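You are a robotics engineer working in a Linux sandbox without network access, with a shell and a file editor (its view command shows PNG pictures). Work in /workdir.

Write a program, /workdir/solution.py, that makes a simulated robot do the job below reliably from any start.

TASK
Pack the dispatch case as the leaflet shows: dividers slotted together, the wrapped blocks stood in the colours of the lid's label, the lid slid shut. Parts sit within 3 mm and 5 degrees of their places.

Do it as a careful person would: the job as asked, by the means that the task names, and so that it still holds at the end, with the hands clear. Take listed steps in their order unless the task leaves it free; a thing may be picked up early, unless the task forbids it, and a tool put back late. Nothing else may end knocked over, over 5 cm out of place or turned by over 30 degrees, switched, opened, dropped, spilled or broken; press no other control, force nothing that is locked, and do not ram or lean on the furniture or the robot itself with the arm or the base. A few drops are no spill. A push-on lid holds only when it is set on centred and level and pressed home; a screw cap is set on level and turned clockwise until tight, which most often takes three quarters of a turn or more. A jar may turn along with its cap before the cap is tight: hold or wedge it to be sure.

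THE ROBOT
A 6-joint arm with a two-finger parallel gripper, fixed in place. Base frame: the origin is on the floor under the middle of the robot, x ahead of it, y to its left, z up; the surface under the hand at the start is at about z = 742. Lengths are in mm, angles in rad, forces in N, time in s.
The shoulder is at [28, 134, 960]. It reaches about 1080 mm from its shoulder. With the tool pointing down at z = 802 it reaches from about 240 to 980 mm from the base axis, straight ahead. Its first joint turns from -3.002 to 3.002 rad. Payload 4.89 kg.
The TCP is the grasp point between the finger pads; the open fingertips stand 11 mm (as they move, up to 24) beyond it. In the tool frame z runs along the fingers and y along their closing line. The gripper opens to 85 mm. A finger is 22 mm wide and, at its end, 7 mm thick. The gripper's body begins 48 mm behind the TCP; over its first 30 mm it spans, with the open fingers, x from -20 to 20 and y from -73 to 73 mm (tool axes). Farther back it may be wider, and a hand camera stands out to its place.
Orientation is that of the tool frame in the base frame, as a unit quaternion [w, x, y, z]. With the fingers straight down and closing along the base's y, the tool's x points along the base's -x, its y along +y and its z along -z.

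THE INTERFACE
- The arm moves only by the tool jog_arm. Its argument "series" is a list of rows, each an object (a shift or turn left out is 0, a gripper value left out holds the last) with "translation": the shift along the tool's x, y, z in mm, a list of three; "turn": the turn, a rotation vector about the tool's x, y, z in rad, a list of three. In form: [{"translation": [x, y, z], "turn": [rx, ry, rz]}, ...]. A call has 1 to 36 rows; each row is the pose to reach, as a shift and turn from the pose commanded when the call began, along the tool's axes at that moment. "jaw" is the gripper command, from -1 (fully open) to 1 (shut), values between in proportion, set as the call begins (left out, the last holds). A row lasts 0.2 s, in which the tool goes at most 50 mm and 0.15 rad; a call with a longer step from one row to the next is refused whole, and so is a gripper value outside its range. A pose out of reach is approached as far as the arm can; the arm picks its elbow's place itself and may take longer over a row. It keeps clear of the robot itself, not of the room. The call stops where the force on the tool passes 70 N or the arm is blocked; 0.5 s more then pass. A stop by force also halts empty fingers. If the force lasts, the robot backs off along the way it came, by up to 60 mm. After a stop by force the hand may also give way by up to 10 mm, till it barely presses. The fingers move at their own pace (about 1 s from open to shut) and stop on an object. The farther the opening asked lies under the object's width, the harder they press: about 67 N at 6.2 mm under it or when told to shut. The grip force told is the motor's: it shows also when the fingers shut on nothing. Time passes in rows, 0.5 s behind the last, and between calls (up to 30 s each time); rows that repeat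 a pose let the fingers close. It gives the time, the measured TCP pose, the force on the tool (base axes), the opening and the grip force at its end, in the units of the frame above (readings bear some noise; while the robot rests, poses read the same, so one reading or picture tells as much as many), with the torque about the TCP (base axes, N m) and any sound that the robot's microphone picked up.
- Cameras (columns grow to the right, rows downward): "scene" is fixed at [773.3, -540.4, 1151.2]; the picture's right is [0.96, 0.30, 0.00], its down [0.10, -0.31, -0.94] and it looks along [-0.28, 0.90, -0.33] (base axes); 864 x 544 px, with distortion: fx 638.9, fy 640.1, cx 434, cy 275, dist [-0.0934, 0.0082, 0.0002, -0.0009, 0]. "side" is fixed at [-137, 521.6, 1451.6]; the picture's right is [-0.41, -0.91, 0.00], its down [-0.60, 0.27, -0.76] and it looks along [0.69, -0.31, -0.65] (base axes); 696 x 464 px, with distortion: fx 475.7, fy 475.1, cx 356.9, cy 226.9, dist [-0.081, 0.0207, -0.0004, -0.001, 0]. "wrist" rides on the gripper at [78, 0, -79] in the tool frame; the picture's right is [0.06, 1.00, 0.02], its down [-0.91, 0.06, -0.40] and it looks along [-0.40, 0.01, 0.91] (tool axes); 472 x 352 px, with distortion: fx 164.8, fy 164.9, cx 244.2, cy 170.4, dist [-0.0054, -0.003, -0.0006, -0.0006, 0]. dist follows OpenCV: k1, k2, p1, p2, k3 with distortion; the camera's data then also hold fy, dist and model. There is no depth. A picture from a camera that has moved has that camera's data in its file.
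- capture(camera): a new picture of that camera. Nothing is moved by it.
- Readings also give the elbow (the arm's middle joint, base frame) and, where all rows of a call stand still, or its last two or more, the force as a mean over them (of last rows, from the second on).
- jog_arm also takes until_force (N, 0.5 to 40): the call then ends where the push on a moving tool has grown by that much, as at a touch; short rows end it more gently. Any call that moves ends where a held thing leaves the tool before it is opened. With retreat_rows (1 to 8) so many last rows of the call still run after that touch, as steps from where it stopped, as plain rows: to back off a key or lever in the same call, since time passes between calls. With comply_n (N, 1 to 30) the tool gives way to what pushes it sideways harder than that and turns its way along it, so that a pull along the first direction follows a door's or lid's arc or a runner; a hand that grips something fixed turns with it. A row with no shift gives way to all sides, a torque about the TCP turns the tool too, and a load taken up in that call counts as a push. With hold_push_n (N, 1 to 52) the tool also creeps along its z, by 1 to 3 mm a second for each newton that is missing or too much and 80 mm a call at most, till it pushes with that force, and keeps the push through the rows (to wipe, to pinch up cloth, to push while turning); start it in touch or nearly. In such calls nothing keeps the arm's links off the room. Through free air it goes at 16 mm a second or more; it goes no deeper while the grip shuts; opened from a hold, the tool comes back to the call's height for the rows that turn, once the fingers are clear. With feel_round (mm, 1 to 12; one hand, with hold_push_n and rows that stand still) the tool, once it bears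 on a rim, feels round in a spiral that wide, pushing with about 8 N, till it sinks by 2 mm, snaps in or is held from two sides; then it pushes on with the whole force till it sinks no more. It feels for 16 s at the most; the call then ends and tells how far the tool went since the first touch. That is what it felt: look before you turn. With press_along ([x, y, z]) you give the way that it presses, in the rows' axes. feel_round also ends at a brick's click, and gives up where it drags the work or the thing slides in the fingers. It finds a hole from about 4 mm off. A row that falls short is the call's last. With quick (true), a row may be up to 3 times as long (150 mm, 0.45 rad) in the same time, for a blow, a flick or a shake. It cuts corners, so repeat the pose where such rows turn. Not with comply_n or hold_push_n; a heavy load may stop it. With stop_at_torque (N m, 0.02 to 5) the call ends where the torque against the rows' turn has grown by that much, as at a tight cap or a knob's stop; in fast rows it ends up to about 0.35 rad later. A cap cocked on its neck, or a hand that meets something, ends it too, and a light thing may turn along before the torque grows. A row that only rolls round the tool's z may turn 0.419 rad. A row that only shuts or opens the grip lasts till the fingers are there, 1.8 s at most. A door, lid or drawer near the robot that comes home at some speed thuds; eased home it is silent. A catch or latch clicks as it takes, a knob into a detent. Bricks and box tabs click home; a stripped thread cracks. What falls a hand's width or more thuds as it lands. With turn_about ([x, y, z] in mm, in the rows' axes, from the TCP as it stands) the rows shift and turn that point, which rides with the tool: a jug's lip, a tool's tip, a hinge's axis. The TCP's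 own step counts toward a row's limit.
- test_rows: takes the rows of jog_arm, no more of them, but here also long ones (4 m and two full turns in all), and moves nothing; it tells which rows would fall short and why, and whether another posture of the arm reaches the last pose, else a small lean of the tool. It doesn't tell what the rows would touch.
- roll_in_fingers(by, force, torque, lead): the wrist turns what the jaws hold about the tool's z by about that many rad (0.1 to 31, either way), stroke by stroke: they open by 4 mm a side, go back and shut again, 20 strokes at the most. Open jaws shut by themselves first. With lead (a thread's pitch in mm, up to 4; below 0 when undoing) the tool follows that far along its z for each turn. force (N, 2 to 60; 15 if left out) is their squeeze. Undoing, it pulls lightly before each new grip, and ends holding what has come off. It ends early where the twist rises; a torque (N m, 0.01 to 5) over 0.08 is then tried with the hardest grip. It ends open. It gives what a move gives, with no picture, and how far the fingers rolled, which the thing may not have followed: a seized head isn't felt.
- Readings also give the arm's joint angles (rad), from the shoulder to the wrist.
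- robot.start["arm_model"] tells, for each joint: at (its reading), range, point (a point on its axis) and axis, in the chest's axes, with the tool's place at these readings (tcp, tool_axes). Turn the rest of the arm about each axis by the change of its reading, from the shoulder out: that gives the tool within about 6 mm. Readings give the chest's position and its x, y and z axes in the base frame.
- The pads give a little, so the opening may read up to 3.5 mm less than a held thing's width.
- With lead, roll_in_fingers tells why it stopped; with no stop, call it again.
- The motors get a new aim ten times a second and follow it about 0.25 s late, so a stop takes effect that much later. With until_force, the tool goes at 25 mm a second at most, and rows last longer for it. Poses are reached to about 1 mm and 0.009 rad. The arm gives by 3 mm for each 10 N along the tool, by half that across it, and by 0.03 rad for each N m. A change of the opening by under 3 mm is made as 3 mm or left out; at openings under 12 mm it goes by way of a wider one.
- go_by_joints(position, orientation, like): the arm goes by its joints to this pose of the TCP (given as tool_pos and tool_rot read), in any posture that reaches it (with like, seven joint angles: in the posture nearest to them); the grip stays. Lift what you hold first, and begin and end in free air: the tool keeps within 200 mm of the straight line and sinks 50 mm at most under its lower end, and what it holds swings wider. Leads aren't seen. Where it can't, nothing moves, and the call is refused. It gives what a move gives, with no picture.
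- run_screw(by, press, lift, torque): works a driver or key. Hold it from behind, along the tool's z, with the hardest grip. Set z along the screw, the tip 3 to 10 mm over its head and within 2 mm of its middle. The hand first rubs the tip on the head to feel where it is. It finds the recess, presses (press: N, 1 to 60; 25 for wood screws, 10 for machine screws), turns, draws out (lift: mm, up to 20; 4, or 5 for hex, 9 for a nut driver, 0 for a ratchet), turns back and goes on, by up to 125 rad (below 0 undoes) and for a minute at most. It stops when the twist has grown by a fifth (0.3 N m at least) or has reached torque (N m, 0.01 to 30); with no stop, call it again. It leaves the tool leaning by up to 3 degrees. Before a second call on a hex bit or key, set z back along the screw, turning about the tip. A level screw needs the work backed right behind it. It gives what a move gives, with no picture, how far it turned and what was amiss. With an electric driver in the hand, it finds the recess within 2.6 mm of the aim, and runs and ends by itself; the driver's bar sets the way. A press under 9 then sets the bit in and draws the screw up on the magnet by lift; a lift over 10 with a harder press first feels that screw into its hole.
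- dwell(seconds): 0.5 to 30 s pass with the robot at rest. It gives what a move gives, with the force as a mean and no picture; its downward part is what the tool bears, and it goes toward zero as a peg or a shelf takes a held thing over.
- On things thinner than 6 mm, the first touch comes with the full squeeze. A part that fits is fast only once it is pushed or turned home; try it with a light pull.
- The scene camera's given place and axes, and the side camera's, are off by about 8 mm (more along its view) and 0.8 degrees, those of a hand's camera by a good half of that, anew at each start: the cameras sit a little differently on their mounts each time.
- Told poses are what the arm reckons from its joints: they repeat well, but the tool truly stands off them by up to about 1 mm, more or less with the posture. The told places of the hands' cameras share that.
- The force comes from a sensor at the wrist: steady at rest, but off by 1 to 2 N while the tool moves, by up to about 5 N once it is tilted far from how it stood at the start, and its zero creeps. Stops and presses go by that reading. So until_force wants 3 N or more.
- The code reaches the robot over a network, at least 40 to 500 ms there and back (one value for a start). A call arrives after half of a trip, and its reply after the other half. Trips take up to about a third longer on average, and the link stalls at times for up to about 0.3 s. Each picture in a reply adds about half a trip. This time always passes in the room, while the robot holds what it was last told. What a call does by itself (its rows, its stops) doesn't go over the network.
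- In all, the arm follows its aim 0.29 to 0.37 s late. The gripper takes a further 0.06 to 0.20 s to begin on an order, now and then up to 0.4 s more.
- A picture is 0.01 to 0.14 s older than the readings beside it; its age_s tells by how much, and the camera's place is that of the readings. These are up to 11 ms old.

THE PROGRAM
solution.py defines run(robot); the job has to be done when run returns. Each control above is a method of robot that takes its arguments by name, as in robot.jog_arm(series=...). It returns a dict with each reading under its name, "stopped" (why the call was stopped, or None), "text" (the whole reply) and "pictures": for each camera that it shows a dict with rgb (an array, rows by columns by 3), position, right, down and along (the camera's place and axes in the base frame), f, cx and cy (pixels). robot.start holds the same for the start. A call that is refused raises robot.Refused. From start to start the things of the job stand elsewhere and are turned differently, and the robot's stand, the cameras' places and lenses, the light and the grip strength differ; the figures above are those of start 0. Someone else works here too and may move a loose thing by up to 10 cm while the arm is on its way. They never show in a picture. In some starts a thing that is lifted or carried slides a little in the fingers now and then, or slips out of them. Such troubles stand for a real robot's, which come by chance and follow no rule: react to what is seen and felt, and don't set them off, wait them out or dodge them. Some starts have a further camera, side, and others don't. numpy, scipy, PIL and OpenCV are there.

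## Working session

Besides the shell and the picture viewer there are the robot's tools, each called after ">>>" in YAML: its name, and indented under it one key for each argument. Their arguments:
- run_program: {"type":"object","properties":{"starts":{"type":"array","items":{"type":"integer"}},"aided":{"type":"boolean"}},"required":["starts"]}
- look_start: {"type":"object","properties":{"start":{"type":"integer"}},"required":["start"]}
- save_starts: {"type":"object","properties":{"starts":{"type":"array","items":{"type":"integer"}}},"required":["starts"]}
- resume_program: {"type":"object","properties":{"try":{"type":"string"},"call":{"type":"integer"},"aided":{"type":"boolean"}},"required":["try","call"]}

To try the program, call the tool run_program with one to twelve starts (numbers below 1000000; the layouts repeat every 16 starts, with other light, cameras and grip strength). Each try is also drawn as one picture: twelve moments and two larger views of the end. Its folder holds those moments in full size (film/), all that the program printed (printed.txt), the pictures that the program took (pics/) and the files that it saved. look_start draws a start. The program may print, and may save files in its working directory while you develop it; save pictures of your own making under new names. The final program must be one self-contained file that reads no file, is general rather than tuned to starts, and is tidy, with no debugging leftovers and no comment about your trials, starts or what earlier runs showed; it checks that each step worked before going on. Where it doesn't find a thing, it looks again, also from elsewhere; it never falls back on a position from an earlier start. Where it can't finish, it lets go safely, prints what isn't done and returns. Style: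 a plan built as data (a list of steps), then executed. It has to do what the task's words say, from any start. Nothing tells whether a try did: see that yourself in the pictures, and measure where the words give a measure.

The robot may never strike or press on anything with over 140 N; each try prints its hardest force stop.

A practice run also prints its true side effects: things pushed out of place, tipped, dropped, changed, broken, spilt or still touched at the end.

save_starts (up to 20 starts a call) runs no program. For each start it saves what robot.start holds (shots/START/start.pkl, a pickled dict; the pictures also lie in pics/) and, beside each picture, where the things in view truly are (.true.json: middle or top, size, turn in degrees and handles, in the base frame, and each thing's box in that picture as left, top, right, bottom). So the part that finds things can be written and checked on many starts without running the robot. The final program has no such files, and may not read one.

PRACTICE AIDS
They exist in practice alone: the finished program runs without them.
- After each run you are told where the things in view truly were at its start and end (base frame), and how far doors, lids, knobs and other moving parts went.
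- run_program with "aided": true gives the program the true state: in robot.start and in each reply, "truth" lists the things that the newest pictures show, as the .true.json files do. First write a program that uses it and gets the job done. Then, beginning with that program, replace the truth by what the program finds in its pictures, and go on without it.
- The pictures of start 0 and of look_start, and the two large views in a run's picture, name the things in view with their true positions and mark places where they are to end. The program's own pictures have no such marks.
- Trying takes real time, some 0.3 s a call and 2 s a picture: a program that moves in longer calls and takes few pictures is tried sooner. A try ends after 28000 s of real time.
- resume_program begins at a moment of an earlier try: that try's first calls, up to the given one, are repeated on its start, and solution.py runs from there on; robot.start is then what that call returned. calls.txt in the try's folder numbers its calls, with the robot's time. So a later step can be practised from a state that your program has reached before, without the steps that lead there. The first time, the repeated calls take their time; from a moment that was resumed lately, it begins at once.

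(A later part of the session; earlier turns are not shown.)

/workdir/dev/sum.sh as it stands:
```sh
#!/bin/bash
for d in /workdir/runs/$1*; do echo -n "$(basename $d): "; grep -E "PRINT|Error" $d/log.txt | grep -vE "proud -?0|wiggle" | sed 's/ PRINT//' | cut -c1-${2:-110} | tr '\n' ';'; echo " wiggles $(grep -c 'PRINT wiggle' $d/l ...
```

```bash
cd /workdir && cat src/p5_skills.py
```

```text
# ---------------------------------------------------------------- handling the parts

@dataclass(frozen=True)
class Hold:
    """How a kind of thing is held."""
    width: float            # between the pads
    tips: float             # the height of the fingertips on it
    room: float             # how much wider the jaws open
    sure: float             # the least share of its edges that a close look must bear out
    slant: float = -12.0    # how much higher the fingertips go for each rad that the hand leans
    play: tuple = ()        # how far it may sit off in the fingers: x, y, z and the turns about them
    sits: float = 0.0       # the least share of its edges that shows when it sits well there


DIVIDER_HOLD = Hold(BOARD, DIVIDER_TOP - 13, 16, 0.62, play=(0, 0.3, 0, 0, 0, 0.004))
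HOLDS = {
    "long": DIVIDER_HOLD,
    "short": DIVIDER_HOLD,
    "block": Hold(BLOCK_SIDE, BLOCK_TOP - 12, 12, 0.36, play=(1, 0, 1, 0, 0.02, 0), sits=0.25),
    "lid": Hold(KNOB_WIDTH, 10, 20, 0.6, FINGER_HALF, play=(2, 1, 4, 0.02, 0.03, 0.05), sits=0.6),
    "case": Hold(WALL, RIM - 10, 12, 0.6),
}
FALLEN_PLAY = (1, 0.3, 1, 0, 0.04, 0.004)
PROP_ANGLE = 0.12
SOFT_SQUEEZE = 0.68     # how far under its width a block is gripped: from 1 mm on, the jaws would dent it
RELEASE_ROOM = 4.0
HOVER = 55.0
SAG = 12.0              # how far a part may slide down in the fingers and still be held
LEANS = (0.0, 0.25, -0.25, 0.45, -0.45, 0.65, -0.65, 0.85, -0.85)
QUARTERS = np.arange(4) * PI / 2
TURNINGS = (  # a divider's axis that is up before and after, its width in the jaws, the tips' depth along both axes
    ((0, 1, 0), (1, 0, 0), DIVIDER_TOP, (5.2, 30)), ((0, -1, 0), (1, 0, 0), DIVIDER_TOP, (5.2, 30)),
    ((0, 0, -1), (1, 0, 0), BOARD, (24, 18)), ((1, 0, 0), (0, 0, 1), BOARD, (18, 24)),
)


@dataclass
class Grip:
    pose: np.ndarray        # of the tool, in the frame of the part
    width: float
    rank: float = 0.0       # 0 for the upright grip; higher the more slanted it is and the more grips must follow
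    up: tuple = (0, 0, 1)   # the part's axis that points up when it is set down from this grip


class Hand:
    """Takes parts from the bench, however they lie, and sets them down."""

    def __init__(self, bench):
        self.bench, self.arm = bench, bench.arm
        self.grip = self.taken_at = None
        self.thwarted = []          # where the TCP was bound when the fingers failed to get round a fallen part
        self.left_at_case = False   # whether the part that was last fetched left the hand over the case

    # ---- choosing a grip

    def upright_grip(self, kind, yaw=0.0, lean=0.0, x=0.0):
        scale = self.bench.scale
        width, height = HOLDS[kind].width * scale, HOLDS[kind].tips * scale + 3 + HOLDS[kind].slant * abs(lean)
        return Grip(pointing_down(x * scale, 0, height, yaw, lean) @ shift(z=3 - fingertip(width)), width, abs(lean))

    def turning_grips(self, part):
        """Slanted grips that turn a divider up by a quarter turn: first onto its end, and from there onto its foot."""
        for (*axes, width, depths), lean, side in product(TURNINGS, (0.45, 0.62, 0.79, 0.95), (1, -1)):
            axes, width = np.array(axes, float), width * part.scale
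            corner = axes.sum(0) * np.ptp(part.shape.boxes[0], axis=0) / 2 * part.scale - depths @ axes
            y, z = side * np.cross(*axes), -unit(lean) @ axes
            tips = part.middle @ shift(*corner + FINGER_HALF * unit(PI / 2 - lean) @ axes)
            tips[:3, :3] = np.column_stack([np.cross(y, z), y, z])
            pose = tips @ shift(z=-fingertip(width))
            if self.headroom(part.resting(axes[1]).pose @ pose, width) > 0:
                yield Grip(pose, width, 2 - axes[1, 2] + abs(lean - 0.79), tuple(axes[1]))

    def grips(self, part):
        """The ways to take a part from above."""
        grips = [self.upright_grip(part.kind, lean=lean) for lean in LEANS]
        if part.fallen and part.kind in NOTCHES:
            grips += self.turning_grips(part)
        for grip in grips:
            tool = part.pose @ grip.pose
            tried = part.fallen and any(np.linalg.norm(tool[:3, 3] - place) < 20 for place in self.thwarted)
            if tool[2, 2] < -0.55 and not tried:
                yield grip

    @staticmethod
    def headroom(tool, opening):
        """The height of the hand's lowest point, less a margin that grows away from the fingertips."""
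        points = hand_points(round(opening))
        return (apply(tool, points)[:, 2] - 0.1 * np.maximum(0, -points[:, 2])).min()

    def merit(self, tool, opening, *ignored):
        """How well the hand can stand at a pose; below 0 it can't."""
        bench = self.bench
        if not self.arm.reaches(tool, backed_off(tool, HOVER + 15)) or self.headroom(tool, opening) < bench.z:
            return -100.0
        points = bench.bulk(tool, opening)
        room = bench.clearance(points, *ignored) - 1.3
        drawbacks = bench.crowding(points) / 40 + 0.1 * self.arm.posture(tool)[0] ** 2
        return min(room, 4.0) / (1 + drawbacks) if room > 0 else room

    def best_grip(self, parts, *ignored):
        """The best grip of the lowest rank that there is room for, as (part, its twin, grip), or None."""
        def merit(part, twin, grip):
            tool, openings = twin.pose @ grip.pose, (grip.width + HOLDS[part.kind].room, grip.width)
            return min(self.merit(tool, opening, part, *ignored) for opening in openings) * (1 + part.score)

        options = [(part, twin, grip) for part in parts for twin in part.twins() for grip in self.grips(twin)]
        for _, group in groupby(sorted(options, key=lambda option: option[2].rank), lambda option: option[2].rank):
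            best = max(group, key=lambda option: merit(*option))
            if merit(*best) > 0:
                return best
        return None

    # ---- taking and letting go

    def inspect(self, part, grip):
        """Looks at a part closely from several sides, ending above the grip, and corrects its place and colour."""
        bench, opening = self.bench, grip.width + HOLDS[part.kind].room
        if part.fallen:
            seen, sure = bench.locate(part), FALLEN_SURE - 0.05
        else:
            hover = shift(z=HOVER) @ part.pose @ grip.pose
            aside = max(hover @ turn(z=PI / 2), hover @ turn(z=-PI / 2), key=lambda tool: self.merit(tool, opening))
            views = []
            for tool in [aside, hover] if self.merit(aside, opening) > 0 else [hover]:
                bench.travel(tool, jaw=jaw_command(opening))
                views.append(bench.look())
            seen, sure = bench.refit(part, views), HOLDS[part.kind].sure
            seen.colour = bench.colour_of(seen, views)
        if seen.score < sure:
            bench.doubtful.append(part)
            bench.forget(part)
            raise Trouble("the part is not where it was")
        part.pose, part.colour = seen.pose, seen.colour
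        if part.fallen:
            bench.travel(backed_off(part.pose @ grip.pose, HOVER), jaw=jaw_command(opening))

    def holding(self):
        held = self.bench.held
        if held and held.kind == "block":
            return self.arm.mean_squeeze() > 0.35
        return bool(held) and self.arm.squeeze > 5 and abs(self.arm.opening + 1 - self.grip.width) < 3.2

    def close_on(self, kind, width):
        """Shuts the jaws on a part. A block is first squared up, then pinched till a light grip takes."""
        arm = self.arm
        if kind != "block":
            return arm.jaws(width - 3 if width > 30 else 0)
        arm.jaws(width - 0.2)
        for enough in np.linspace(1.4, 0.6, 6):
            arm.jaws(width + RELEASE_ROOM)
            arm.jaws(width - SOFT_SQUEEZE)
            if arm.squeeze > enough and arm.mean_squeeze() > enough - 0.2:
                break

    def grasp(self, part, grip):
        """Goes down from above the grip and closes on the part."""
        bench, arm = self.bench, self.arm
        goal = part.pose @ grip.pose
        if not (arm.move(backed_off(goal, 24), step=15, rest=1) and arm.move(goal, step=4, until_force=6)):
            self.thwarted += [goal[:3, 3]] if part.fallen else []
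            arm.move(backed_off(goal, 40), step=10)
            raise Trouble("the fingers met something on the way down")
        off = inv(goal) @ arm.pose
        self.close_on(part.kind, grip.width)
        self.grip, self.taken_at = grip, part.centre[:2]
        bench.forget(part)
        bench.held = replace(part, pose=inv(grip.pose @ shift(x=off[0, 3], z=off[2, 3]) @ turn(y=rotvec(off)[1])))
        if not self.holding():
            self.let_go()
            raise Trouble("the fingers didn't close on the part")

    def lift(self):
        self.arm.move_by(20 * UP, step=7)
        self.check_grip()

    def release_opening(self):
        return max(13.0, self.grip.width + RELEASE_ROOM)

    def let_go(self, wider=0.0):
        """Opens the jaws a little, and further if they still press on something."""
        arm = self.arm
        arm.jaws(self.release_opening() + wider)
        if arm.squeeze > 2:
            arm.jaws(arm.opening + 2 * RELEASE_ROOM)
        self.left_at_case = self.bench.over_case(arm.pose[:3, 3])
        self.bench.held = None

    def find_held(self, view, slide=0.0, tilt=0.0):
        """The held part as the view shows it in the fingers, supposing that it has slid and tilted by about so much."""
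        held, pads = self.bench.held, shift(z=fingertip(self.arm.opening) - 6)
        play = FALLEN_PLAY if held.fallen else HOLDS[held.kind].play
        guess = held.moved(view.tool @ pads @ shift(z=slide) @ turn(y=tilt) @ inv(pads))
        return settle(guess, [view], (*play, 0), (6, 4, 2.5, 1.5), inv(held.pose) @ pads).moved(inv(view.tool))

    def check_grip(self):
        if not self.holding():
            raise Trouble("the part has slipped out of the fingers")

    def check_held(self, view):
        """The held part as the view shows it, provided that it still sits about as it was taken."""
        self.check_grip()
        seen = self.find_held(view)
        if seen.score < HOLDS[seen.kind].sits:
            raise Trouble("the part has shifted in the fingers")
        return seen

    def search_held(self, view):
        """The held part as a view against the bare bench shows it, however a block or the lid may have shifted."""
        self.check_grip()
        as_taken = self.find_held(view)
        if as_taken.kind in NOTCHES:
            return as_taken
        shifts = product(range(-12, 13, 4), np.linspace(-0.24, 0.24, 5))
        shifted = surest_first(self.find_held(view, *by) for by in shifts)[0]
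        return shifted if shifted.score > as_taken.score + 0.15 else as_taken

    def places(self, model):
        """Where a part may be set down. A divider would hardly stand on its end, so it is leant against the case."""
        bench = self.bench
        if not model.fallen:
            spots = bench.free_spots(np.linalg.norm(model.outline()[:, :2], axis=1).max())
            return [model.moved(shift(*spot) @ turn(z=yaw)) for spot in spots for yaw in np.arange(8) * PI / 4]
        out = RIM * np.tan(PROP_ANGLE) + BOARD / 2 + 2
        feet = [turn(z=yaw) @ shift(along, (across + out) * bench.scale, 0.4) @ turn(x=PROP_ANGLE)
                for yaw, across, half in ((PI, CASE_Y, CASE_X), (PI / 2, CASE_X, CASE_Y), (0, CASE_Y, CASE_X))
                for along in np.linspace(22 - half, half - 22, 5)]
        return [model.moved(bench.case.pose @ foot @ turn(z=flip)) for foot in feet for flip in (0, PI)]

    def set_down(self):
        """Stands the held part on a free place of the bench."""
        bench, arm, held = self.bench, self.arm, self.bench.held

        def merit(place):
            room = bench.clearance(place.outline(), place.fallen and bench.case) - 10
            hand = self.merit(place.pose @ inv(held.pose), self.release_opening() + 6)
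            return min(room, hand) / (1 + bench.crowding(place.outline()) / 5)

        def leads_on(place):
            choice = self.best_grip([place])
            return choice and choice[2].rank <= 1.5 * place.fallen

        places = self.places(held.resting(self.grip.up))
        merits = np.array([merit(place) for place in places]) * np.linspace(1, 0.7, len(places))
        places = [places[k] for k in np.argsort(-merits) if merits[k] > 0]
        if not places:
            raise Trouble("there is no room to set the part down")
        place = next(filter(leads_on, places), places[0])
        bench.travel(shift(z=HOVER + 10) @ place.pose @ inv(held.pose))
        view, before = bench.look(), bench.case.pose
        if place.fallen:
            bench.check_case(view, 0.45)
            place = place.moved(bench.case.pose @ inv(before))
        goal = place.pose @ inv(self.search_held(view).pose)
        near = shift(z=SAG) @ goal
        arm.move(shift(z=HOVER + 7) @ goal)
        arm.follow(arm.path(arm.aim, near, 5) + arm.path(near, shift(z=-1) @ goal, 1), until_force=4)
        if held.kind in NOTCHES and not place.fallen and arm.pose[2, 3] > goal[2, 3] + 3:
            arm.move(goal, step=1.5, until_force=18)      # levels a divider that hangs askew
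        self.let_go(wider=6)
        arm.move_by(40 * UP, step=8)
        bench.loose.append(place)

    # ---- making room

    def roomier_place(self, thing, grips, yaws, suits):
        """The nearest pose to which a thing can be drawn so that `suits()` holds with a little to spare, and the best
        of the grips for that."""
        bench, start, pivot, outline = self.bench, thing.pose, shift(*thing.centre), thing.outline()
        body = np.vstack([outline + np.outer(bench.z + 2 - outline[:, 2], down * UP) for down in (0.25, 0.6, 1)])

        def motion(x, y, yaw):
            return pivot @ shift(x, y) @ turn(z=yaw) @ inv(pivot)

        def gaps(points):
            return np.array([other.distances(points).min() for other in bench.things(thing)])

        def passes(move):
            points = apply(motion(*move), body)
            return all(gaps(points) > least) and not bench.crowding(points[thing.distances(points) > 35])

        def merit(grip, pose):
            return self.merit(pose @ grip.pose, 2 * grip.width, thing)

        least = np.minimum(3, gaps(body) - 1)
        grips = [grip for grip in grips if merit(grip, start) > 0]
        grips.sort(key=lambda grip: (grip.rank, -merit(grip, start)))
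        ticks = 40 * np.sinh(np.linspace(-2, 2, 21))
        moves = np.array(list(product(ticks, ticks, yaws)))
        for move in sorted(moves, key=lambda move: np.linalg.norm(move * (1, 1, 50))):
            if grips and all(passes(move * part) for part in (1, 0.75, 0.5, 0.25)):
                thing.pose, goal = motion(*0.9 * move) @ start, motion(*move) @ start
                grip = suits() and next((grip for grip in grips if merit(grip, goal) > 0), None)
                thing.pose = start
                if grip:
< truncated lines 297-399 >

    def place(self, x, y, z=FLOOR, yaw=0.0):
        """A pose in the case's frame, given in nominal sizes."""
        return shift(*np.multiply((x, y, z), self.bench.scale)) @ turn(z=yaw)

    def point_at(self, x, y, z, yaws):
        """Holds the shut fingers over a point of the case. Returns the pose in which they touch it, and a view."""
        bench = self.bench

        def contact(yaw):
            return bench.case.at(x, y, z) @ pointing_down(0, 0, fingertip(0), yaw)

        yaw = max(yaws, key=lambda yaw: self.hand.merit(shift(z=5) @ contact(yaw), 0))
        bench.travel(shift(z=RIM - z + 20) @ contact(yaw), jaw=1.0)
        view = bench.look()
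        bench.check_case(view)
        return contact(yaw), view

    def feel(self, contact, margin, force):
        """Sets the fingers down and lifts them again. Returns how much higher than at `contact` they met something."""
        arm, above = self.arm, self.arm.aim[2, 3] - contact[2, 3]
        near, beyond = shift(z=margin) @ contact, shift(z=-margin - 4) @ contact
        arm.move(shift(z=above - 8) @ contact, step=15)
        free = arm.follow(arm.path(arm.aim, near, 5) + arm.path(near, beyond, 1), until_force=force)
        error = arm.pose[2, 3] - contact[2, 3]
        arm.move_by((above - error) * UP, step=15)
        return -np.inf if free else error

    def look_round(self):
        self.bench.get_bearings()

    def rim_is_felt(self):
        """Feels whether the case's rim is where the pictures put it, and takes up the small error that is left."""
        if self.bench.heights is None:
            return False
        error = self.feel(self.point_at(WALL / 2 - CASE_X, 0, RIM, QUARTERS)[0], 8, 5)
        if abs(error) < 10:
            self.bench.raise_by(error)
        return abs(error) < 10

    # ---- bringing a part to its place

    def line_up(self, place):
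        """Brings the held part to a pose in the case's frame, going by pictures that show both."""
        bench = self.bench
        for _ in range(4):
            view = bench.look()
            bench.check_case(view)
            seen = self.hand.check_held(view)
            held = bench.held if seen.kind == "block" else seen     # a block shows badly against the dark case
            error = inv(view.tool) @ bench.case.pose @ place @ inv(held.pose)
            if self.arm.correct(error, step=4, rest=2, until_force=6) <= 1:
                return

    def hold_over(self, place, above):
        """Lines the held part up `above` its place, turned so that the hand has most room.

        Returns from how far above the place the part has to be let go, as the hand doesn't fit deep into the case.
        """
        bench = self.bench

        def tool(yaw, height):
            return bench.case.pose @ shift(z=height) @ place @ turn(z=yaw) @ inv(bench.held.pose)

        for drop in np.arange(1, 45, 1.5):
            merit, yaw = max((self.hand.merit(tool(yaw, drop), self.hand.release_opening()), yaw)
                             for yaw in np.arange(0, 2 * PI, SEARCHES[bench.held.kind][0]))
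            if merit > 0:
                bench.travel(tool(yaw, above + 10))
                self.line_up(shift(z=above) @ place @ turn(z=yaw))
                return drop
        raise Trouble("the hand has no room at the case")

    def is_unobstructed(self, part):
        """Whether nothing lies across a part's place. What has dropped right into it no longer counts as loose."""
        bench = self.bench
        seated = part.moved(bench.case.pose)
        bench.forget(*(other for other in bench.loose if seated.distances(other.outline()).max() < 5))
        return all(seated.distances(other.outline()).min() > 3 for other in bench.loose)

    # ---- dividers

    def work_down(self, goal, free):
        """Lowers the held divider to the goal. Where it bears on an edge, it is wiggled there till it sinks in."""
        arm = self.arm
        for _ in range(5):
            pose = goal
            if not arm.move(goal, step=2.5, rest=2, until_force=8):
                pose = shift(z=max(0, round(arm.pose[2, 3] - goal[2, 3] - 2))) @ goal
                arm.move(pose, step=2, rest=2)
            for along, across, twist in WIGGLES:
                if arm.force[2] - free < 2:
                    break
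                sweep = [0, 0.5, 1, 0.5, 0, -0.5, -1, -0.5, 0]
                arm.follow([pose @ shift(along, across * k) @ turn(z=twist * LEAST_TURN) for k in sweep] + [pose] * 3)
            if arm.force[2] - free >= 2 or not self.hand.holding():
                return False
            if pose[2, 3] - goal[2, 3] < 0.5:
                return True
        return False

    def slot_divider(self, kind, x, y, yaw):
        bench, arm = self.bench, self.arm
        self.hand.fetch(kind, next(iter(TONES[kind])), bench.wanted(kind))
        rim, sill = (np.array([RIM, SILL]) - FLOOR) * bench.scale
        above = rim + SAG + 2
        drop = self.hold_over(self.place(x, y, yaw=yaw), above)
        start, free = arm.aim, arm.force[2]
        goals = [shift(z=round(height - above)) @ start for height in (rim - 3, sill - 3, drop)]
        if not all(self.work_down(goal, free) for goal in goals) and arm.pose[2, 3] > goals[-1][2, 3] + 8:
            arm.move(start, step=5, until_force=10)
            raise Trouble("the divider doesn't go in")
        self.hand.let_go()
        arm.move(start, step=12)

    def divider_is_seated(self, kind, x, y, yaw):
        """Looks whether the divider is in its grooves, presses it home with the fingertips and feels its height."""
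        bench = self.bench
        divider = Thing(kind, self.place(x, y, yaw=yaw), bench.scale)
        if not self.is_unobstructed(divider):
            return False
        contact, view = self.point_at(x, y, FLOOR + DIVIDER_TOP, (yaw, yaw + PI))
        if settle(divider.moved(bench.case.pose), [view], (0, 1, 0, 0, 0, 0, 0), (2.5, 1.5)).score < 0.28:
            return False
        for force in (8, 20):
            proud = self.feel(contact, 4, force)
            if not 2 < proud < 20:
                break
        if abs(proud) <= 2:
            bench.packed.append(divider)
        return divider in bench.packed

    # ---- blocks

    def block_is_pushed_up(self):
        """Whether the held block's top edge has left its place in the fingers: so light a grip gives way unfelt."""
        view, block = self.bench.look(), self.bench.held
        edge = block.points((0, 0, BLOCK_TOP)) + [(BLOCK_SIDE / 2 * block.scale, y, 0) for y in range(-8, 9, 2)]
        uv = view.pixels(apply(inv(view.pose) @ view.tool, edge))
        _, contrasts = view.edges_near(uv, np.tile((0.0, 1.0), (len(uv), 1)), 4)
        return np.median(contrasts) < 3

    def stand_block(self, column, row):
        bench, arm = self.bench, self.arm
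        colour = bench.label[column, row]
        wanted = list(bench.label.values()).count(colour) - sum(part.colour == colour for part in bench.packed)
        self.hand.fetch("block", colour, wanted)
        above = (RIM - FLOOR) * bench.scale + 4
        drop = self.hold_over(self.place(column * PITCH, row * PITCH), above)
        start = arm.aim
        entered, goal = (shift(z=round(height - above)) @ start for height in (max(drop, DIVIDER_TOP - 10), drop))
        arm.move(entered, step=3, until_force=4)
        if arm.pose[2, 3] > entered[2, 3] + 3 or self.block_is_pushed_up():
            raise Trouble("the block doesn't go in")
        arm.move(goal, step=3, until_force=4)
        self.hand.let_go()
        arm.move(shift(z=8) @ start, step=12, rest=1)

    def block_is_in(self, column, row):
        """Looks for the block's outline and its wrapper's folds in the cell; from three sides, if in doubt."""
        bench = self.bench
        block = Thing("block", self.place(column * PITCH, row * PITCH), bench.scale, colour=bench.label[column, row])
        seated = block.moved(bench.case.pose)

        def likeness(views):
            outline = settle(seated, views, (2, 2, 0, 0, 0, 0.1, 0))
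            folds = settle(replace(outline, kind="folds"), views, (0.3, 0.3, 0, 0, 0, 0.01, 0), (1.5,))
            return np.sqrt(outline.score * folds.score)

        if not (self.hand.left_at_case and self.is_unobstructed(block)):
            return False
        plain = bench.over_case(self.arm.pose[:3, 3]) and likeness([bench.look()]) > 0.36
        if plain or likeness([bench.look_from(seated.xy, 130, roll) for roll in (-1.6, 0, 1.6)]) > 0.25:
            bench.packed.append(block)
        else:
            bench.missing.add("block")
        return block in bench.packed

    # ---- the lid

    def lid_place(self, gap=0.0):
        """The lid's pose in the case's frame when it is `gap` from shut."""
        return shift(x=gap) @ self.place(WALL - CASE_X + LID_X, 0, (SILL + LIP - BOARD) / 2)

    def lid_at(self, gap):
        return self.bench.model("lid").moved(self.bench.case.pose @ self.lid_place(gap))

    def gap_of(self, lid):
        return (inv(self.lid_at(0).pose) @ lid.pose)[0, 3]

    @property
    def full_gap(self):
        """How far the lid is from shut when it lies just before its grooves."""
        return (2 * CASE_X - WALL) * self.bench.scale + 4

    def knob_grips(self, gaps, yaws):
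        """The grips on the lid's knob that the hand has room for at these gaps, each with its merit."""
        for lean, yaw in product(LEANS[:5], yaws):
            grip = self.hand.upright_grip("lid", yaw, lean)
            merit = min(self.hand.merit(self.lid_at(gap).at(z=3) @ grip.pose, 40, self.bench.lid) for gap in gaps)
            if merit > 0:
                yield grip, merit * (2 - np.cos(yaw)) / (1 + 6 * abs(lean))

    def entering_grips(self):
        bench = self.bench
        if bench.clearance(self.lid_at(self.full_gap).outline(), bench.case, bench.lid) > 8:
            yield from self.knob_grips((self.full_gap, LID_X), QUARTERS)

    def lid_has_room(self):
        return any(self.entering_grips()) and any(self.knob_grips((LID_X, 0), QUARTERS[1::2]))

    def take_lid(self):
        hand, lid = self.hand, self.bench.lid
        if not lid:
            raise Trouble("the lid is not to be seen")
        options = [(merit * hand.merit(twin.pose @ grip.pose, 40, lid), twin, grip)
                   for twin, (grip, merit) in product(self.bench.right_way_round(lid), self.entering_grips())]
        if not any(merit > 0 for merit, *_ in options):
            hand.clear_way_to(lid)
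            raise Trouble("the hand had no room at the lid")
        hand.take(lid, *max(options, key=lambda option: option[0])[1:])

    def held_lid_gap(self):
        view = self.bench.look()
        self.bench.check_case(view, 0.45)
        return self.gap_of(self.hand.check_held(view).moved(view.tool))

    def find_grooves(self):
        """Brings the held lid's edge into its grooves. Returns what the upward force read while the lid hung free."""
        bench, arm = self.bench, self.arm
        bench.travel(self.lid_at(self.full_gap).at(z=30) @ inv(bench.held.pose))
        for z in (0, 0.8, -0.8, 1.6, -1.6):
            self.line_up(shift(z=z) @ self.lid_place(self.full_gap))
            start, free, entered = arm.aim, arm.force[2], False
            try:
                arm.move_by(-12 * bench.case.pose[:3, 0], step=1.5, rest=3, until_force=4)
                entered = self.held_lid_gap() < self.full_gap - 8
            finally:
                if not entered:
                    arm.move(start, step=5, rest=1)
            if entered:
                return free
        raise Trouble("the lid doesn't go into its grooves")

    def enter_lid(self):
        """Takes the lid by its knob and slides it half way in, giving way where the grooves bear it up or down."""
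        bench, arm = self.bench, self.arm
        if not self.lid_has_room():
            bench.survey()
        if not self.lid_has_room():
            self.hand.draw_case(self.lid_has_room)
        self.take_lid()
        free = self.find_grooves()
        try:
            for stroke in (10, 20, 20, 25):
                give = np.clip(round((arm.force[2] - free) / 2.4), -1, 1)
                arm.move_by(give * UP - stroke * bench.case.pose[:3, 0], step=5, rest=3, until_force=6)
            self.hand.check_grip()
        finally:
            self.hand.let_go(wider=4)
            arm.move_by(40 * UP, step=10)

    def lid_gap(self):
        """Looks how far the lid is from shut; infinitely far if it doesn't lie in its grooves."""
        bench = self.bench
        view = bench.look_from(bench.case.at(x=20)[:2, 3], CRUISE)
        bench.find_case([view], bench.case.xy, 100)
        seen = best_fit(map(self.lid_at, range(0, 140, 7)), [view], (5, 2, 2, 0.02, 0.03, 0.03, 0))
        off = np.linalg.norm((seen.pose - self.lid_at(self.gap_of(seen)).pose)[:3, 3])
        return self.gap_of(seen) if seen.score > 0.6 and off < 3 + self.gap_of(seen) / 20 else np.inf

    def lid_is_in(self):
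        return self.lid_gap() < self.full_gap

    def push_lid(self):
        """Pushes the lid home by its knob with one finger: lying loose in its grooves, it can't bind."""
        bench, arm, gap = self.bench, self.arm, self.lid_gap()
        grips = list(self.knob_grips((gap, 0), QUARTERS[1::2])) if gap < self.full_gap else []
        if not grips:
            raise Trouble("the lid can't be pushed")
        grip, room = max(grips, key=lambda option: option[1])[0], HOLDS["lid"].room
        start, near, home = (self.lid_at(x).at(z=3) @ grip.pose for x in (gap, min(gap, 5) - room / 2, -1.5 - room / 2))
        bench.travel(shift(z=25) @ start, jaw=jaw_command(grip.width + room))
        if arm.move(start, step=4, until_force=4):
            arm.follow(arm.path(start, near, 5) + arm.path(near, home, 1) + [home], until_force=8)
        arm.move_by(3 * bench.case.pose[:3, 0])
        arm.move_by(30 * UP, step=10)

    def lid_is_shut(self):
        return self.lid_gap() < 2

    # ---- when something has gone wrong

    def get_clear(self):
        """Lifts the hand clear, and notes a part that is no longer in it."""
        bench = self.bench
        bench.rise()
        if bench.held and not self.hand.holding():
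            bench.missing.add(bench.held.kind)
            bench.note_mishap(self.hand.taken_at)
            self.hand.let_go()
        bench.note_mishap(self.arm.pose[:2, 3])

    def recover(self, attempt):
        """Looks at everything afresh, and sets a held part down to be taken anew."""
        self.get_clear()
        if self.bench.heights is not None:
            self.bench.survey(wide=attempt % 2 == 0)
        if self.bench.held:
            self.hand.set_down()

    def give_up(self):
        """Sets down what the hand still holds, and lifts the hand clear."""
        for _ in range(3):
            with suppress(Trouble):
                self.get_clear()
                if self.bench.held:
                    self.hand.set_down()
                return self.bench.rise()
```

>>> run_program:
  starts: [3,9]
  aided: true

```text
start 3: the program ran to its end; ended at 2048 s after 1149 calls; force stops 0; side effects: none; picture: runs/037_start3/film.png
truly, at the start (base frame, mm): dispatch case middle [339.0, 756.0, 788.0], turned 22.0 degrees; long divider middle [135.0, 749.0, 767.0], turned -4.0 degrees; long divider middle [128.0, 642.0, 767.0], turned -4.0 degrees; short divider middle [137.0, 785.0, 767.0], turned -4.0 degrees; short divider middle [123.0, 679.0, 767.0], turned -4.0 degrees; short divider middle [133.0, 713.0, 767.0], turned -4.0 degrees; copper wrapped block middle [722.0, 542.0, 776.0], turned 81.0 degrees; silver wrapped block middle [481.0, 841.0, 776.0], turned -128.0 degrees; dark wrapped block middle [461.0, 544.0, 776.0], turned 86.0 degrees; silver wrapped block middle [521.0, 611.0, 776.0], turned 176.0 degrees; dark wrapped block middle [645.0, 631.0, 776.0], turned -26.0 degrees; copper wrapped block middle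 [597.0, 663.0, 776.0], turned 153.0 degrees; copper wrapped block middle [603.0, 517.0, 776.0], turned -172.0 degrees; dark wrapped block middle [741.0, 744.0, 776.0], turned 139.0 degrees; silver wrapped block middle [594.0, 593.0, 776.0], turned 53.0 degrees; dark wrapped block middle [579.0, 754.0, 776.0], turned -160.0 degrees
truly, at the end (base frame, mm): dispatch case middle [297.0, 795.0, 788.0], turned 9.0 degrees; long divider middle [300.0, 777.0, 771.0], turned 9.0 degrees; long divider middle [294.0, 813.0, 771.0], turned 9.0 degrees; short divider middle [333.0, 801.0, 771.0], turned 99.0 degrees; short divider middle [297.0, 795.0, 771.0], turned 100.0 degrees; short divider middle [261.0, 789.0, 771.0], turned 99.0 degrees; copper wrapped block middle [277.0, 792.0, 784.0], turned 99.0 degrees; silver wrapped block middle [321.0, 764.0, 784.0], turned -81.0 degrees; dark wrapped block middle [244.0, 786.0, 784.0], turned 9.0 degrees; silver wrapped block middle [249.0, 752.0, 784.0], turned 99.0 degrees; dark wrapped block middle [309.0, 833.0, 784.0], turned 10.0 degrees; copper wrapped block middle [237.0, 822.0, 784.0], turned 99.0 degrees; copper wrapped block middle [315.0, 799.0, 784.0], turned 99.0 degrees; dark wrapped block middle [285.0, 757.0, 784.0], turned -171.0 degrees; silver wrapped block middle [344.0, 839.0, 784.0], turned 99.0 degrees; dark wrapped block middle [350.0, 805.0, 784.0], turned -170.0 degrees
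[1149]The case is packed and shut. cpu 166

start 9: the program ran to its end; ended at 1740 s after 968 calls; force stops 0; side effects: none; picture: runs/037_start9/film.png
truly, at the start (base frame, mm): dispatch case middle [227.0, 751.0, 782.0], turned -21.0 degrees; long divider middle [12.0, 728.0, 761.0], turned -5.0 degrees; long divider middle [15.0, 764.0, 761.0], turned -5.0 degrees; short divider middle [8.0, 620.0, 761.0], turned -5.0 degrees; short divider middle [6.0, 657.0, 761.0], turned -5.0 degrees; short divider middle [9.0, 692.0, 761.0], turned -5.0 degrees; copper wrapped block middle [609.0, 633.0, 770.0], turned 33.0 degrees; silver wrapped block middle [520.0, 629.0, 770.0], turned 168.0 degrees; dark wrapped block middle [471.0, 557.0, 770.0], turned -122.0 degrees; silver wrapped block middle [544.0, 533.0, 770.0], turned 118.0 degrees; dark wrapped block middle [303.0, 612.0, 770.0], turned 24.0 degrees; copper wrapped block middle [469.0, 723.0, 770.0], turned 115.0 degrees; copper wrapped block middle [416.0, 695.0, 770.0], turned 50.0 degrees; dark wrapped block middle [444.0, 484.0, 770.0], turned -157.0 degrees; silver wrapped block middle [400.0, 836.0, 770.0], turned -118.0 degrees; dark wrapped block middle [387.0, 609.0, 770.0], turned -67.0 degrees
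truly, at the end (base frame, mm): dispatch case middle [213.0, 757.0, 782.0], turned -21.0 degrees; long divider middle [220.0, 774.0, 765.0], turned -21.0 degrees; long divider middle [207.0, 741.0, 765.0], turned -21.0 degrees; short divider middle [247.0, 745.0, 765.0], turned 69.0 degrees; short divider middle [179.0, 770.0, 765.0], turned 68.0 degrees; short divider middle [214.0, 758.0, 765.0], turned 69.0 degrees; copper wrapped block middle [230.0, 750.0, 778.0], turned 69.0 degrees; silver wrapped block middle [276.0, 771.0, 778.0], turned 160.0 degrees; dark wrapped block middle [262.0, 738.0, 778.0], turned -113.0 degrees; silver wrapped block middle [209.0, 798.0, 778.0], turned 158.0 degrees; dark wrapped block middle [162.0, 777.0, 778.0], turned 159.0 degrees; copper wrapped block middle [196.0, 763.0, 778.0], turned 158.0 degrees; copper wrapped block middle [177.0, 810.0, 778.0], turned 69.0 degrees; dark wrapped block middle [183.0, 732.0, 778.0], turned 159.0 degrees; silver wrapped block middle [149.0, 744.0, 778.0], turned -111.0 degrees; dark wrapped block middle [242.0, 785.0, 778.0], turned -21.0 degrees
[968]The case is packed and shut. cpu 113
```

```bash
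cd /workdir && dev/sum.sh 037 170 | head -120; for s in 3 9; do echo == $s; grep -h TOPEDGE runs/037_start$s/printed.txt | cut -c1-60 | tr '\n' ';'; echo; done
```

```text
037_start3: [329] INJECT [ 1.58 -3.67  0.  ];[332] stand block 1 of row 2: the block doesn't go in;[438] INJECT [ 1.58 -3.67  0.  ];[440] stand block 2 of row 2: the block doesn't go in;[540] INJECT [3.67 1.58 0.  ];[553] stand block 3 of row 2: the check failed;[723] INJECT [-1.58  3.67  0.  ];[726] stand block 4 of row 2: the block doesn't go in;[1081] INJECT lid;[1088] enter the lid in its grooves: the part has shifted in the fingers;[1115] lid inf;[1140] lid 64.8;[1142] lid 64.9;[1149] lid 0.7;[1149] The case is packed and shut.; wiggles 0
037_start9: [327] INJECT [-1.49 -3.71  0.  ];[329] stand block 1 of row 2: the block doesn't go in;[424] INJECT [ 3.71 -1.48  0.  ];[426] stand block 2 of row 2: the block doesn't go in;[522] INJECT [ 3.71 -1.49  0.  ];[524] stand block 3 of row 2: the block doesn't go in;[621] INJECT [-1.49 -3.71  0.  ];[623] stand block 4 of row 2: the block doesn't go in;[854] INJECT lid;[874] enter the lid in its grooves: the part has shifted in the fingers;[901] lid inf;[907] enter the lid in its grooves: the part is not where it was;[928] lid inf;[959] lid 69.1;[961] lid 69.1;[968] lid 0.3;[968] The case is packed and shut.; wiggles 0
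== 3

== 9
```

```bash
cd /workdir && cat dev/tail.py; cat dev/sum.sh; cat dev/ends.py; cat src/p6_plan.py
```

```text
# ======== development logging
import sys as _sys, time as _time, pickle as _pickle, builtins as _b, traceback as _tb
np.set_printoptions(precision=2, suppress=True, linewidth=200)
_L=[]; _FITS=[]; _N=[0]; _TR={}; _VIEWS={}; _B=[None]; _OUT=[]; _STATES={}; _TRUTHS={}
def _log(*a): _L.append(f"[{_N[0]}] "+" ".join(str(x) for x in a))
def print(*a): _log("PRINT",*a); _OUT.append(f"[{_N[0]}]"+" ".join(str(x) for x in a)[:110])
class _Robot:
    def __init__(s,r): s.r=r; s.last=None; s.start=r.start; s.Refused=r.Refused; s.truth(r.start)
    def truth(s,o,jaw=False):
        for t in o.get('truth') or []:
            p=np.array(t['centre'],float); old=_TR.setdefault(t['name'],[])
            if not any(np.linalg.norm(p-q)<2.5 and abs(y-t.get('yaw',0))<2.5 for q,y in old):
                old.append((p,t.get('yaw',0))); _log("TRUTH",t['name'],t['centre'],t.get('yaw'),t.get('foot_top_z'))
        b=_B[0]
        if o.get('truth'): _TRUTHS[_N[0]]=o['truth']
        if b is not None and b.held and o.get('truth') and 'tool_pos' in o and not jaw:
            w,x,y,z=o['tool_rot']; T=shift(*o['tool_pos']); T[:3,:3]=Rotation.from_quat([x,y,z,w]).as_matrix()
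            c=b.held.points((0,0,b.held.shape.top/2))
            ts=[(apply(inv(T),t['centre'])-c,t) for t in o['truth'] if b.held.kind in t['name']]
            if ts:
                d,t=min(ts,key=lambda a:np.linalg.norm(a[0]))
                if s.last is None: s.last=(d,t['tilt']); s.mine=np.linalg.norm(d)<10; s.mine and _log('INHAND',d,t['tilt'])
                elif s.mine and (np.linalg.norm(d-s.last[0])>2.3 or abs(t['tilt']-s.last[1])>2): s.last=(d,t['tilt']); _log('SLID',b.held.kind,d.round(1),t['tilt'])
        elif 'tool_pos' in o: s.last=None
    def __getattr__(s,n):
        def call(**k):
            o=getattr(s.r,n)(**k); _N[0]+=1; s.truth(o,'jaw' in k)
            if n=='dwell': _log('dwell',o['gripper_force'])
            elif n!='capture':
                f=_sys._getframe(1)
                while f.f_code.co_name in ('follow','move','move_by','jaws','_follow'): f=f.f_back
                snd=[x for x in o['text'].split('\n') if 'sound' in x.lower() or 'reach' in x.lower() or 'thud' in x.lower() or 'click' in x.lower()]
                _log(f.f_code.co_name,f.f_lineno,len(k.get('series',[])),{a:round(b,2) if isinstance(b,float) else b for a,b in k.items() if a!='series'} or '','t',o['time'],o['tool_pos'],'F',o.get('mean force',o['ft_force']),'T',o['torque'],'op',o['opening'],o['gripper_force'],o['stopped'] or '',snd or '')
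            return o
        return call
_settle=settle
def best_fit(guesses,views,*how):
    g=list(guesses); r=max((_settle(x,views,*how) for x in g),key=lambda t:t.score,default=None)
    return r and _note(g[0],r,views)
def settle(thing,views,*a,**k): return _note(thing,_settle(thing,views,*a,**k),views)
def _note(thing,r,views):
    f=_sys._getframe(2)
    while f.f_code.co_name in ('<genexpr>','<listcomp>','best_fit','refit','find_held','surest_first'): f=f.f_back
    if len(views)<=4 and f.f_code.co_name not in('find_lid','bear_out','search_held'):
        d=inv(thing.pose)@r.pose
        _log('  fit',f.f_code.co_name,r.kind,r.colour,r.pose[:3,3],round(np.degrees(yaw_of(r.pose)),1),'d',d[:3,3],(rotvec(d)*1000).round(0),'sc',round(r.score,2))
        for v in views: _FITS.append((getattr(v,'n',0),r.kind,r.pose,r.scale,r.score,f.f_code.co_name,r.colour,r.fallen))
    return r
_sh=Hand.search_held
def _sh2(self,view):
    r=_sh(self,view); (lambda: _note(self.bench.held.moved(view.tool),r.moved(view.tool),[view]))(); return r
Hand.search_held=_sh2
_en=View.edges_near
def _en2(self,*a):
    r=_en(self,*a)
    if _sys._getframe(1).f_code.co_name=='block_is_pushed_up': _log('TOPEDGE',np.median(r,axis=1))
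    return r
View.edges_near=_en2
_feel=Packer.feel
def _fl(self,*a):
    r=_feel(self,*a); _log('PRINT','proud',round(r,1)); return r
Packer.feel=_fl
_gap=Packer.lid_gap
def _gp(self):
    r=_gap(self); _log('PRINT','lid',round(r,1)); return r
Packer.lid_gap=_gp
_cor=Arm.correct
def _co(self,e,**k):
    _log('error',e[:3,3],rotvec(e)*1000); return _cor(self,e,**k)
Arm.correct=_co
_look=Bench.look
def _lk(self,*a,**k):
    v=_look(self,*a,**k); v.n=_N[0]; _B[0]=self
    _VIEWS[v.n]=dict(opening=self.arm.opening,mount=self.mount.copy(),bracket=self.bracket,ground=self.ground,z=self.z,by=_sys._getframe(1).f_code.co_name,
        covers=[(c.kind,c.pose.copy(),c.scale,c.score,c.colour,c.fallen) for c in v.covers])
    return v
Bench.look=_lk
_stock=Bench.take_stock
def _ts(self,*a,**k):
    t=_time.process_time(); r=_stock(self,*a,**k)
    _log('STOCK',round(_time.process_time()-t,1),'z',round(self.z,1),'scale',round(self.scale,3),'mount',self.mount[:3,3],rotvec(self.mount)*1000)
    for t in filter(None,[self.case,self.leaflet,self.rack]+self.loose): _log('    ',t.kind,t.colour,t.pose[:3,3],round(np.degrees(yaw_of(t.pose)),1),round(t.pose[2,2],2),round(t.score,2))
    return r
Bench.take_stock=_ts
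def _flat(x):
    if isinstance(x,Thing): return ('THING',dict(x.__dict__))
    if isinstance(x,list): return [_flat(y) for y in x]
    if isinstance(x,dict): return {k:_flat(v) for k,v in x.items()}
    return x
_plan=plan
def plan():
    def wrap_(name,act):
        def f(*a):
            _log('=====',name); p=a[0]
            _STATES.setdefault(name,(_N[0],_pickle.dumps(_flat({k:v for k,v in p.bench.__dict__.items() if k not in('robot','arm','grid')}|{'shoulder':p.arm.shoulder,'aim':p.arm.aim,'gridmid':None if p.bench.grid is None else p.bench.grid[124,124]}))))
            return act(*a)
        return f
    return [(n,wrap_(n,a),*g) for n,a,*g in _plan()]
_run=run
def run(robot):
    try: _run(_Robot(robot))
    except Exception: _log(_tb.format_exc()); _OUT.append(_tb.format_exc()[-600:])
    finally:
        open('log.txt','w').write("\n".join(_L)+"\n"); _pickle.dump((_VIEWS,_FITS),open('views.pkl','wb')); _pickle.dump((_STATES,_TRUTHS),open('states.pkl','wb'))
        _b.print("\n".join(_OUT[-1:]),'cpu',round(_time.process_time()))
#!/bin/bash
for d in /workdir/runs/$1*; do echo -n "$(basename $d): "; grep -E "PRINT|Error" $d/log.txt | grep -vE "proud -?0|wiggle" | sed 's/ PRINT//' | cut -c1-${2:-110} | tr '\n' ';'; echo " wiggles $(grep -c 'PRINT wiggle' $d/log.txt)"; done
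import sys,cv2,glob,numpy as np
sys.path.insert(0,'/workdir/dev')
from mont import mont
ims=[]
for n in sys.argv[2:]:
    im=cv2.imread(f'/workdir/runs/{sys.argv[1]}_start{n}/film.png')[600:].copy(); cv2.putText(im,n,(5,25),0,1,(0,0,255),2); ims.append(im)
mont(ims,'/workdir/dev/a.png',1)


# ---------------------------------------------------------------- the job

ATTEMPTS = 8


def plan():
    """The leaflet's steps in its order, each as (name, action, check, their arguments)."""
    divider, block = (Packer.slot_divider, Packer.divider_is_seated), (Packer.stand_block, Packer.block_is_in)
    steps = [("find the parts and read the label", Packer.look_round, Packer.rim_is_felt, ())]
    steps += [(f"slot in long divider {n}", *divider, ("long", 0, y * PITCH, 0))
              for n, y in enumerate((0.5, -0.5), 1)]
    steps += [(f"slot in short divider {n}", *divider, ("short", x * PITCH, 0, PI / 2))
              for n, x in enumerate((-1, 0, 1), 1)]
    steps += [(f"stand block {n} of row {m}", *block, (column, row))
              for m, row in enumerate(ROWS, 1) for n, column in enumerate(COLUMNS, 1)]
    return steps + [("enter the lid in its grooves", Packer.enter_lid, Packer.lid_is_in, ()),
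                    ("slide the lid shut", Packer.push_lid, Packer.lid_is_shut, ())]


def carry_out(packer, name, action, check, arguments):
    """Does a step and checks it; after a mishap, takes stock and tries again. Returns whether it is done."""
    for attempt in range(ATTEMPTS):
        try:
            if attempt:
                packer.recover(attempt)
                if check(packer, *arguments):
                    return True
            action(packer, *arguments)
            if check(packer, *arguments):
                return True
            print(f"{name}: the check failed")
        except Trouble as trouble:
            print(f"{name}: {trouble}")
    return False


def run(robot):
    packer, steps = Packer(robot), plan()
    for index, step in enumerate(steps):
        if not carry_out(packer, *step):
            packer.give_up()
            print("Not done:", "; ".join(name for name, *_ in steps[index:]))
            return
    print("The case is packed and shut.")
```

```bash
cd /workdir && for s in 3 9; do echo == $s; grep -h TOPEDGE runs/037_start$s/log.txt | sed 's/ TOPEDGE//' | tr '\n' ';'; echo; grep -h "likeness" runs/037_start$s/log.txt | awk '{print $1,$4,$5,$NF}' | tr '\n' ';'; echo; grep -n "draw" runs/037_start$s/log.txt | cut -c1-150 | head -8; done
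```

```text
== 3
[183] [ 0.66 14.97];[220] [-0.54 18.82];[257] [-0.53 22.44];[294] [-0.61 17.39];[332] [-2.22  1.55];[396] [-0.11 18.99];[505] [-0.14 22.76];[543] [ 2.4  12.32];[658] [ 0.41 20.04];[726] [1.85 0.81];[791] [-0.27 14.43];[826] [-0.11 17.9 ];[892] [-0.6  24.66];[962] [-0.85 25.7 ];[1030] [ 0.47 24.43];
[187] block copper 0.69;[187] folds copper 0.4;[224] block silver 0.87;[224] folds silver 0.48;[261] block dark 0.63;[261] folds dark 0.32;[298] block silver 0.87;[298] folds silver 0.3;[400] block dark 0.62;[400] folds dark 0.11;[406] block dark 0.59;[406] folds dark 0.32;[509] block copper 0.7;[509] folds copper 0.52;[547] block copper 0.37;[547] folds copper 0.0;[553] block copper 0.2;[553] folds copper 0.19;[662] block copper 0.67;[662] folds copper 0.52;[795] block dark 0.53;[795] folds dark 0.44;[830] block silver 0.73;[830] folds silver 0.48;[896] block dark 0.6;[896] folds dark 0.39;[966] block silver 0.72;[966] folds silver 0.42;[1034] block copper 0.74;[1034] folds copper 0.42;
1406:[1060] draw_case 1447 8 {'until_force': 20} t 1863.1 [223.7, 783.1, 844.8] F [-0.7, -1.5, 0.0] T [0.25, -0.17, 0.22] op 10.9 73.6  
1408:[1062] draw_case 1449 3  t 1865.7 [223.5, 783.1, 874.6] F [-0.8, -1.5, -0.8] T [0.27, -0.1, 0.0] op 20.3 0.1  
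== 9
[186] [ 0.07 12.33];[222] [ 0.36 14.51];[257] [ 0.07 10.65];[293] [ 0.2  15.03];[391] [ 0.26 13.81];[488] [ 0.02 17.07];[587] [-0.09 18.03];[685] [ 0.63 13.56];[725] [-0.4 14.4];[760] [-0.06 12.42];[801] [-0.39 19.65];[836] [ 0.41 12.75];
[190] block copper 0.69;[190] folds copper 0.22;[226] block silver 0.82;[226] folds silver 0.38;[261] block dark 0.64;[261] folds dark 0.37;[297] block silver 0.83;[297] folds silver 0.37;[395] block dark 0.64;[395] folds dark 0.55;[492] block copper 0.77;[492] folds copper 0.33;[591] block copper 0.76;[591] folds copper 0.35;[689] block dark 0.63;[689] folds dark 0.14;[695] block dark 0.66;[695] folds dark 0.39;[729] block silver 0.78;[729] folds silver 0.28;[764] block dark 0.44;[764] folds dark 0.17;[770] block dark 0.7;[770] folds dark 0.36;[805] block silver 0.77;[805] folds silver 0.38;[840] block copper 0.72;[840] folds copper 0.2;
```

```bash
cd /workdir && sed -n 295,402p src/p5_skills.py
```

```text
                thing.pose = start
                if grip:
                    return goal, grip
        raise NoRoom("there is no room to move things aside")

    def draw_case(self, suits):
        """Draws the case a little way over the bench by its end wall."""
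        bench = self.bench
        grips = [self.upright_grip("case", yaw, x=WALL / 2 - CASE_X) for yaw in QUARTERS[1::2]]
        goal, grip = self.roomier_place(bench.case, grips, (0, -0.25, 0.25, -0.45, 0.45), suits)
        self.inspect(bench.case, grip)
        self.grasp(bench.case, grip)
        self.arm.move(goal @ grip.pose, step=3, rest=1, until_force=20)
        self.let_go(wider=6)
        self.arm.move_by(30 * UP, step=10)
        bench.case.pose = goal
        bench.find_case([bench.look_from(bench.case.xy, CRUISE, roll) for roll in (-1, 1)], bench.case.xy, 150)

    def draw_out(self, part):
        """Sets the shut fingers on a flat divider and draws it to where it can be taken."""
        bench, arm = self.bench, self.arm
        top, along = part.centre + BOARD / 2 * UP, np.arctan2(part.pose[1, 0], part.pose[0, 0])
        grips = [Grip(inv(part.pose) @ pointing_down(*top + FINGER_HALF * abs(lean) * UP, along + yaw, lean)
                      @ shift(z=-fingertip(0)), 0, abs(lean)) for lean, yaw in product(LEANS[:5], QUARTERS)]
        goal, grip = self.roomier_place(part, grips, (0,), lambda: self.best_grip([part]))
        contact = part.pose @ grip.pose
        bench.travel(shift(z=HOVER) @ contact, jaw=1.0)
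        if not arm.move(shift(z=-5) @ contact, step=3, until_force=4):
            down = (-contact[2, :3]).tolist()
            arm.move_by((goal - part.pose)[:3, 3], step=2, rest=1, hold_push_n=6, press_along=down)
        arm.move_by(30 * UP, step=10, rest=2)
        arm.aim = arm.pose.copy()
        bench.forget(part)
        bench.note_mishap(arm.pose[:2, 3])
        bench.missing.add(part.kind)
        bench.survey()

    def clear_way_to(self, *parts):
        """Draws a flat divider into the open; else moves what keeps the hand from a part: a neighbour or the case."""
        bench = self.bench
        parts = [part for part in parts if not bench.over_case(part.centre)]
        bench.keep_free = [part.centre for part in parts]
        for part in parts:
            if part.kind in NOTCHES and abs(part.pose[2, 1]) > 0.95 and part.centre[2] < bench.z + RACK_TOP + BOARD:
                with suppress(NoRoom):
                    return self.draw_out(part)
        for part in parts:
            others = [other for other in bench.loose if other is not part]
            others = sorted(others, key=lambda other: other.distances(part.outline()).min())[:5]
            if self.best_grip([part], *others):
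                culprits = [other for other in others if self.best_grip([part], other)] + others
                choice = next(filter(None, (self.best_grip([other]) for other in culprits)), None)
                if choice:
                    return self.take(*choice) and self.set_down()
            elif self.best_grip([part], bench.case, *others):
                with suppress(NoRoom):
                    return self.draw_case(lambda: self.best_grip([part], *others))
        raise Trouble("the hand can't get at the part")

    # ---- fetching

    def take(self, part, twin, grip):
        """Takes and lifts a part, unless it proves to be of another colour from near by. Returns whether it did."""
        part.pose, expected = twin.pose, part.colour
        self.inspect(part, grip)
        if part.colour == expected:
            self.grasp(part, grip)
            self.lift()
        return part.colour == expected

    def fetch(self, kind, colour, wanted):
        """Takes one of the `wanted` likeliest parts of a kind and colour, upright and with the hand upright.

        A part that has fallen, or can only be taken aslant, is first set down elsewhere.
        """
        bench, self.left_at_case = self.bench, False
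        for _ in range(8):
            parts = [part for part in bench.loose if (part.kind, part.colour) == (kind, colour)]
            parts = sorted(parts, key=lambda part: -part.score - part.fallen)[:wanted]
            if not parts:
                bench.missing.add(kind)
                raise Trouble("no such part is to be seen")
            parts = [part for part in parts if part.fallen and bench.over_case(part.centre)] or parts
            choice = self.best_grip([part for part in parts if part.fallen]) or self.best_grip(parts)
            if not choice:
                self.clear_way_to(*parts)
            elif self.take(*choice):
                if not (self.grip.rank or bench.held.fallen):
                    return
                self.set_down()
        raise Trouble("the hand can't get at the part")


# ---------------------------------------------------------------- packing the case

WIGGLES = ((0, 2, 0), (0, 2, 1), (0, 2, -1), (2, 3, 0), (-2, 3, 0), (3, 3, 1), (-3, 3, -1))  # along, across, twist


class Packer:
    """The steps of the job and their checks. A step raises Trouble where it can't go on."""

    def __init__(self, robot):
        self.arm = Arm(robot)
        self.bench = Bench(robot, self.arm)
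        self.hand = Hand(self.bench)

    def place(self, x, y, z=FLOOR, yaw=0.0):
        """A pose in the case's frame, given in nominal sizes."""
```

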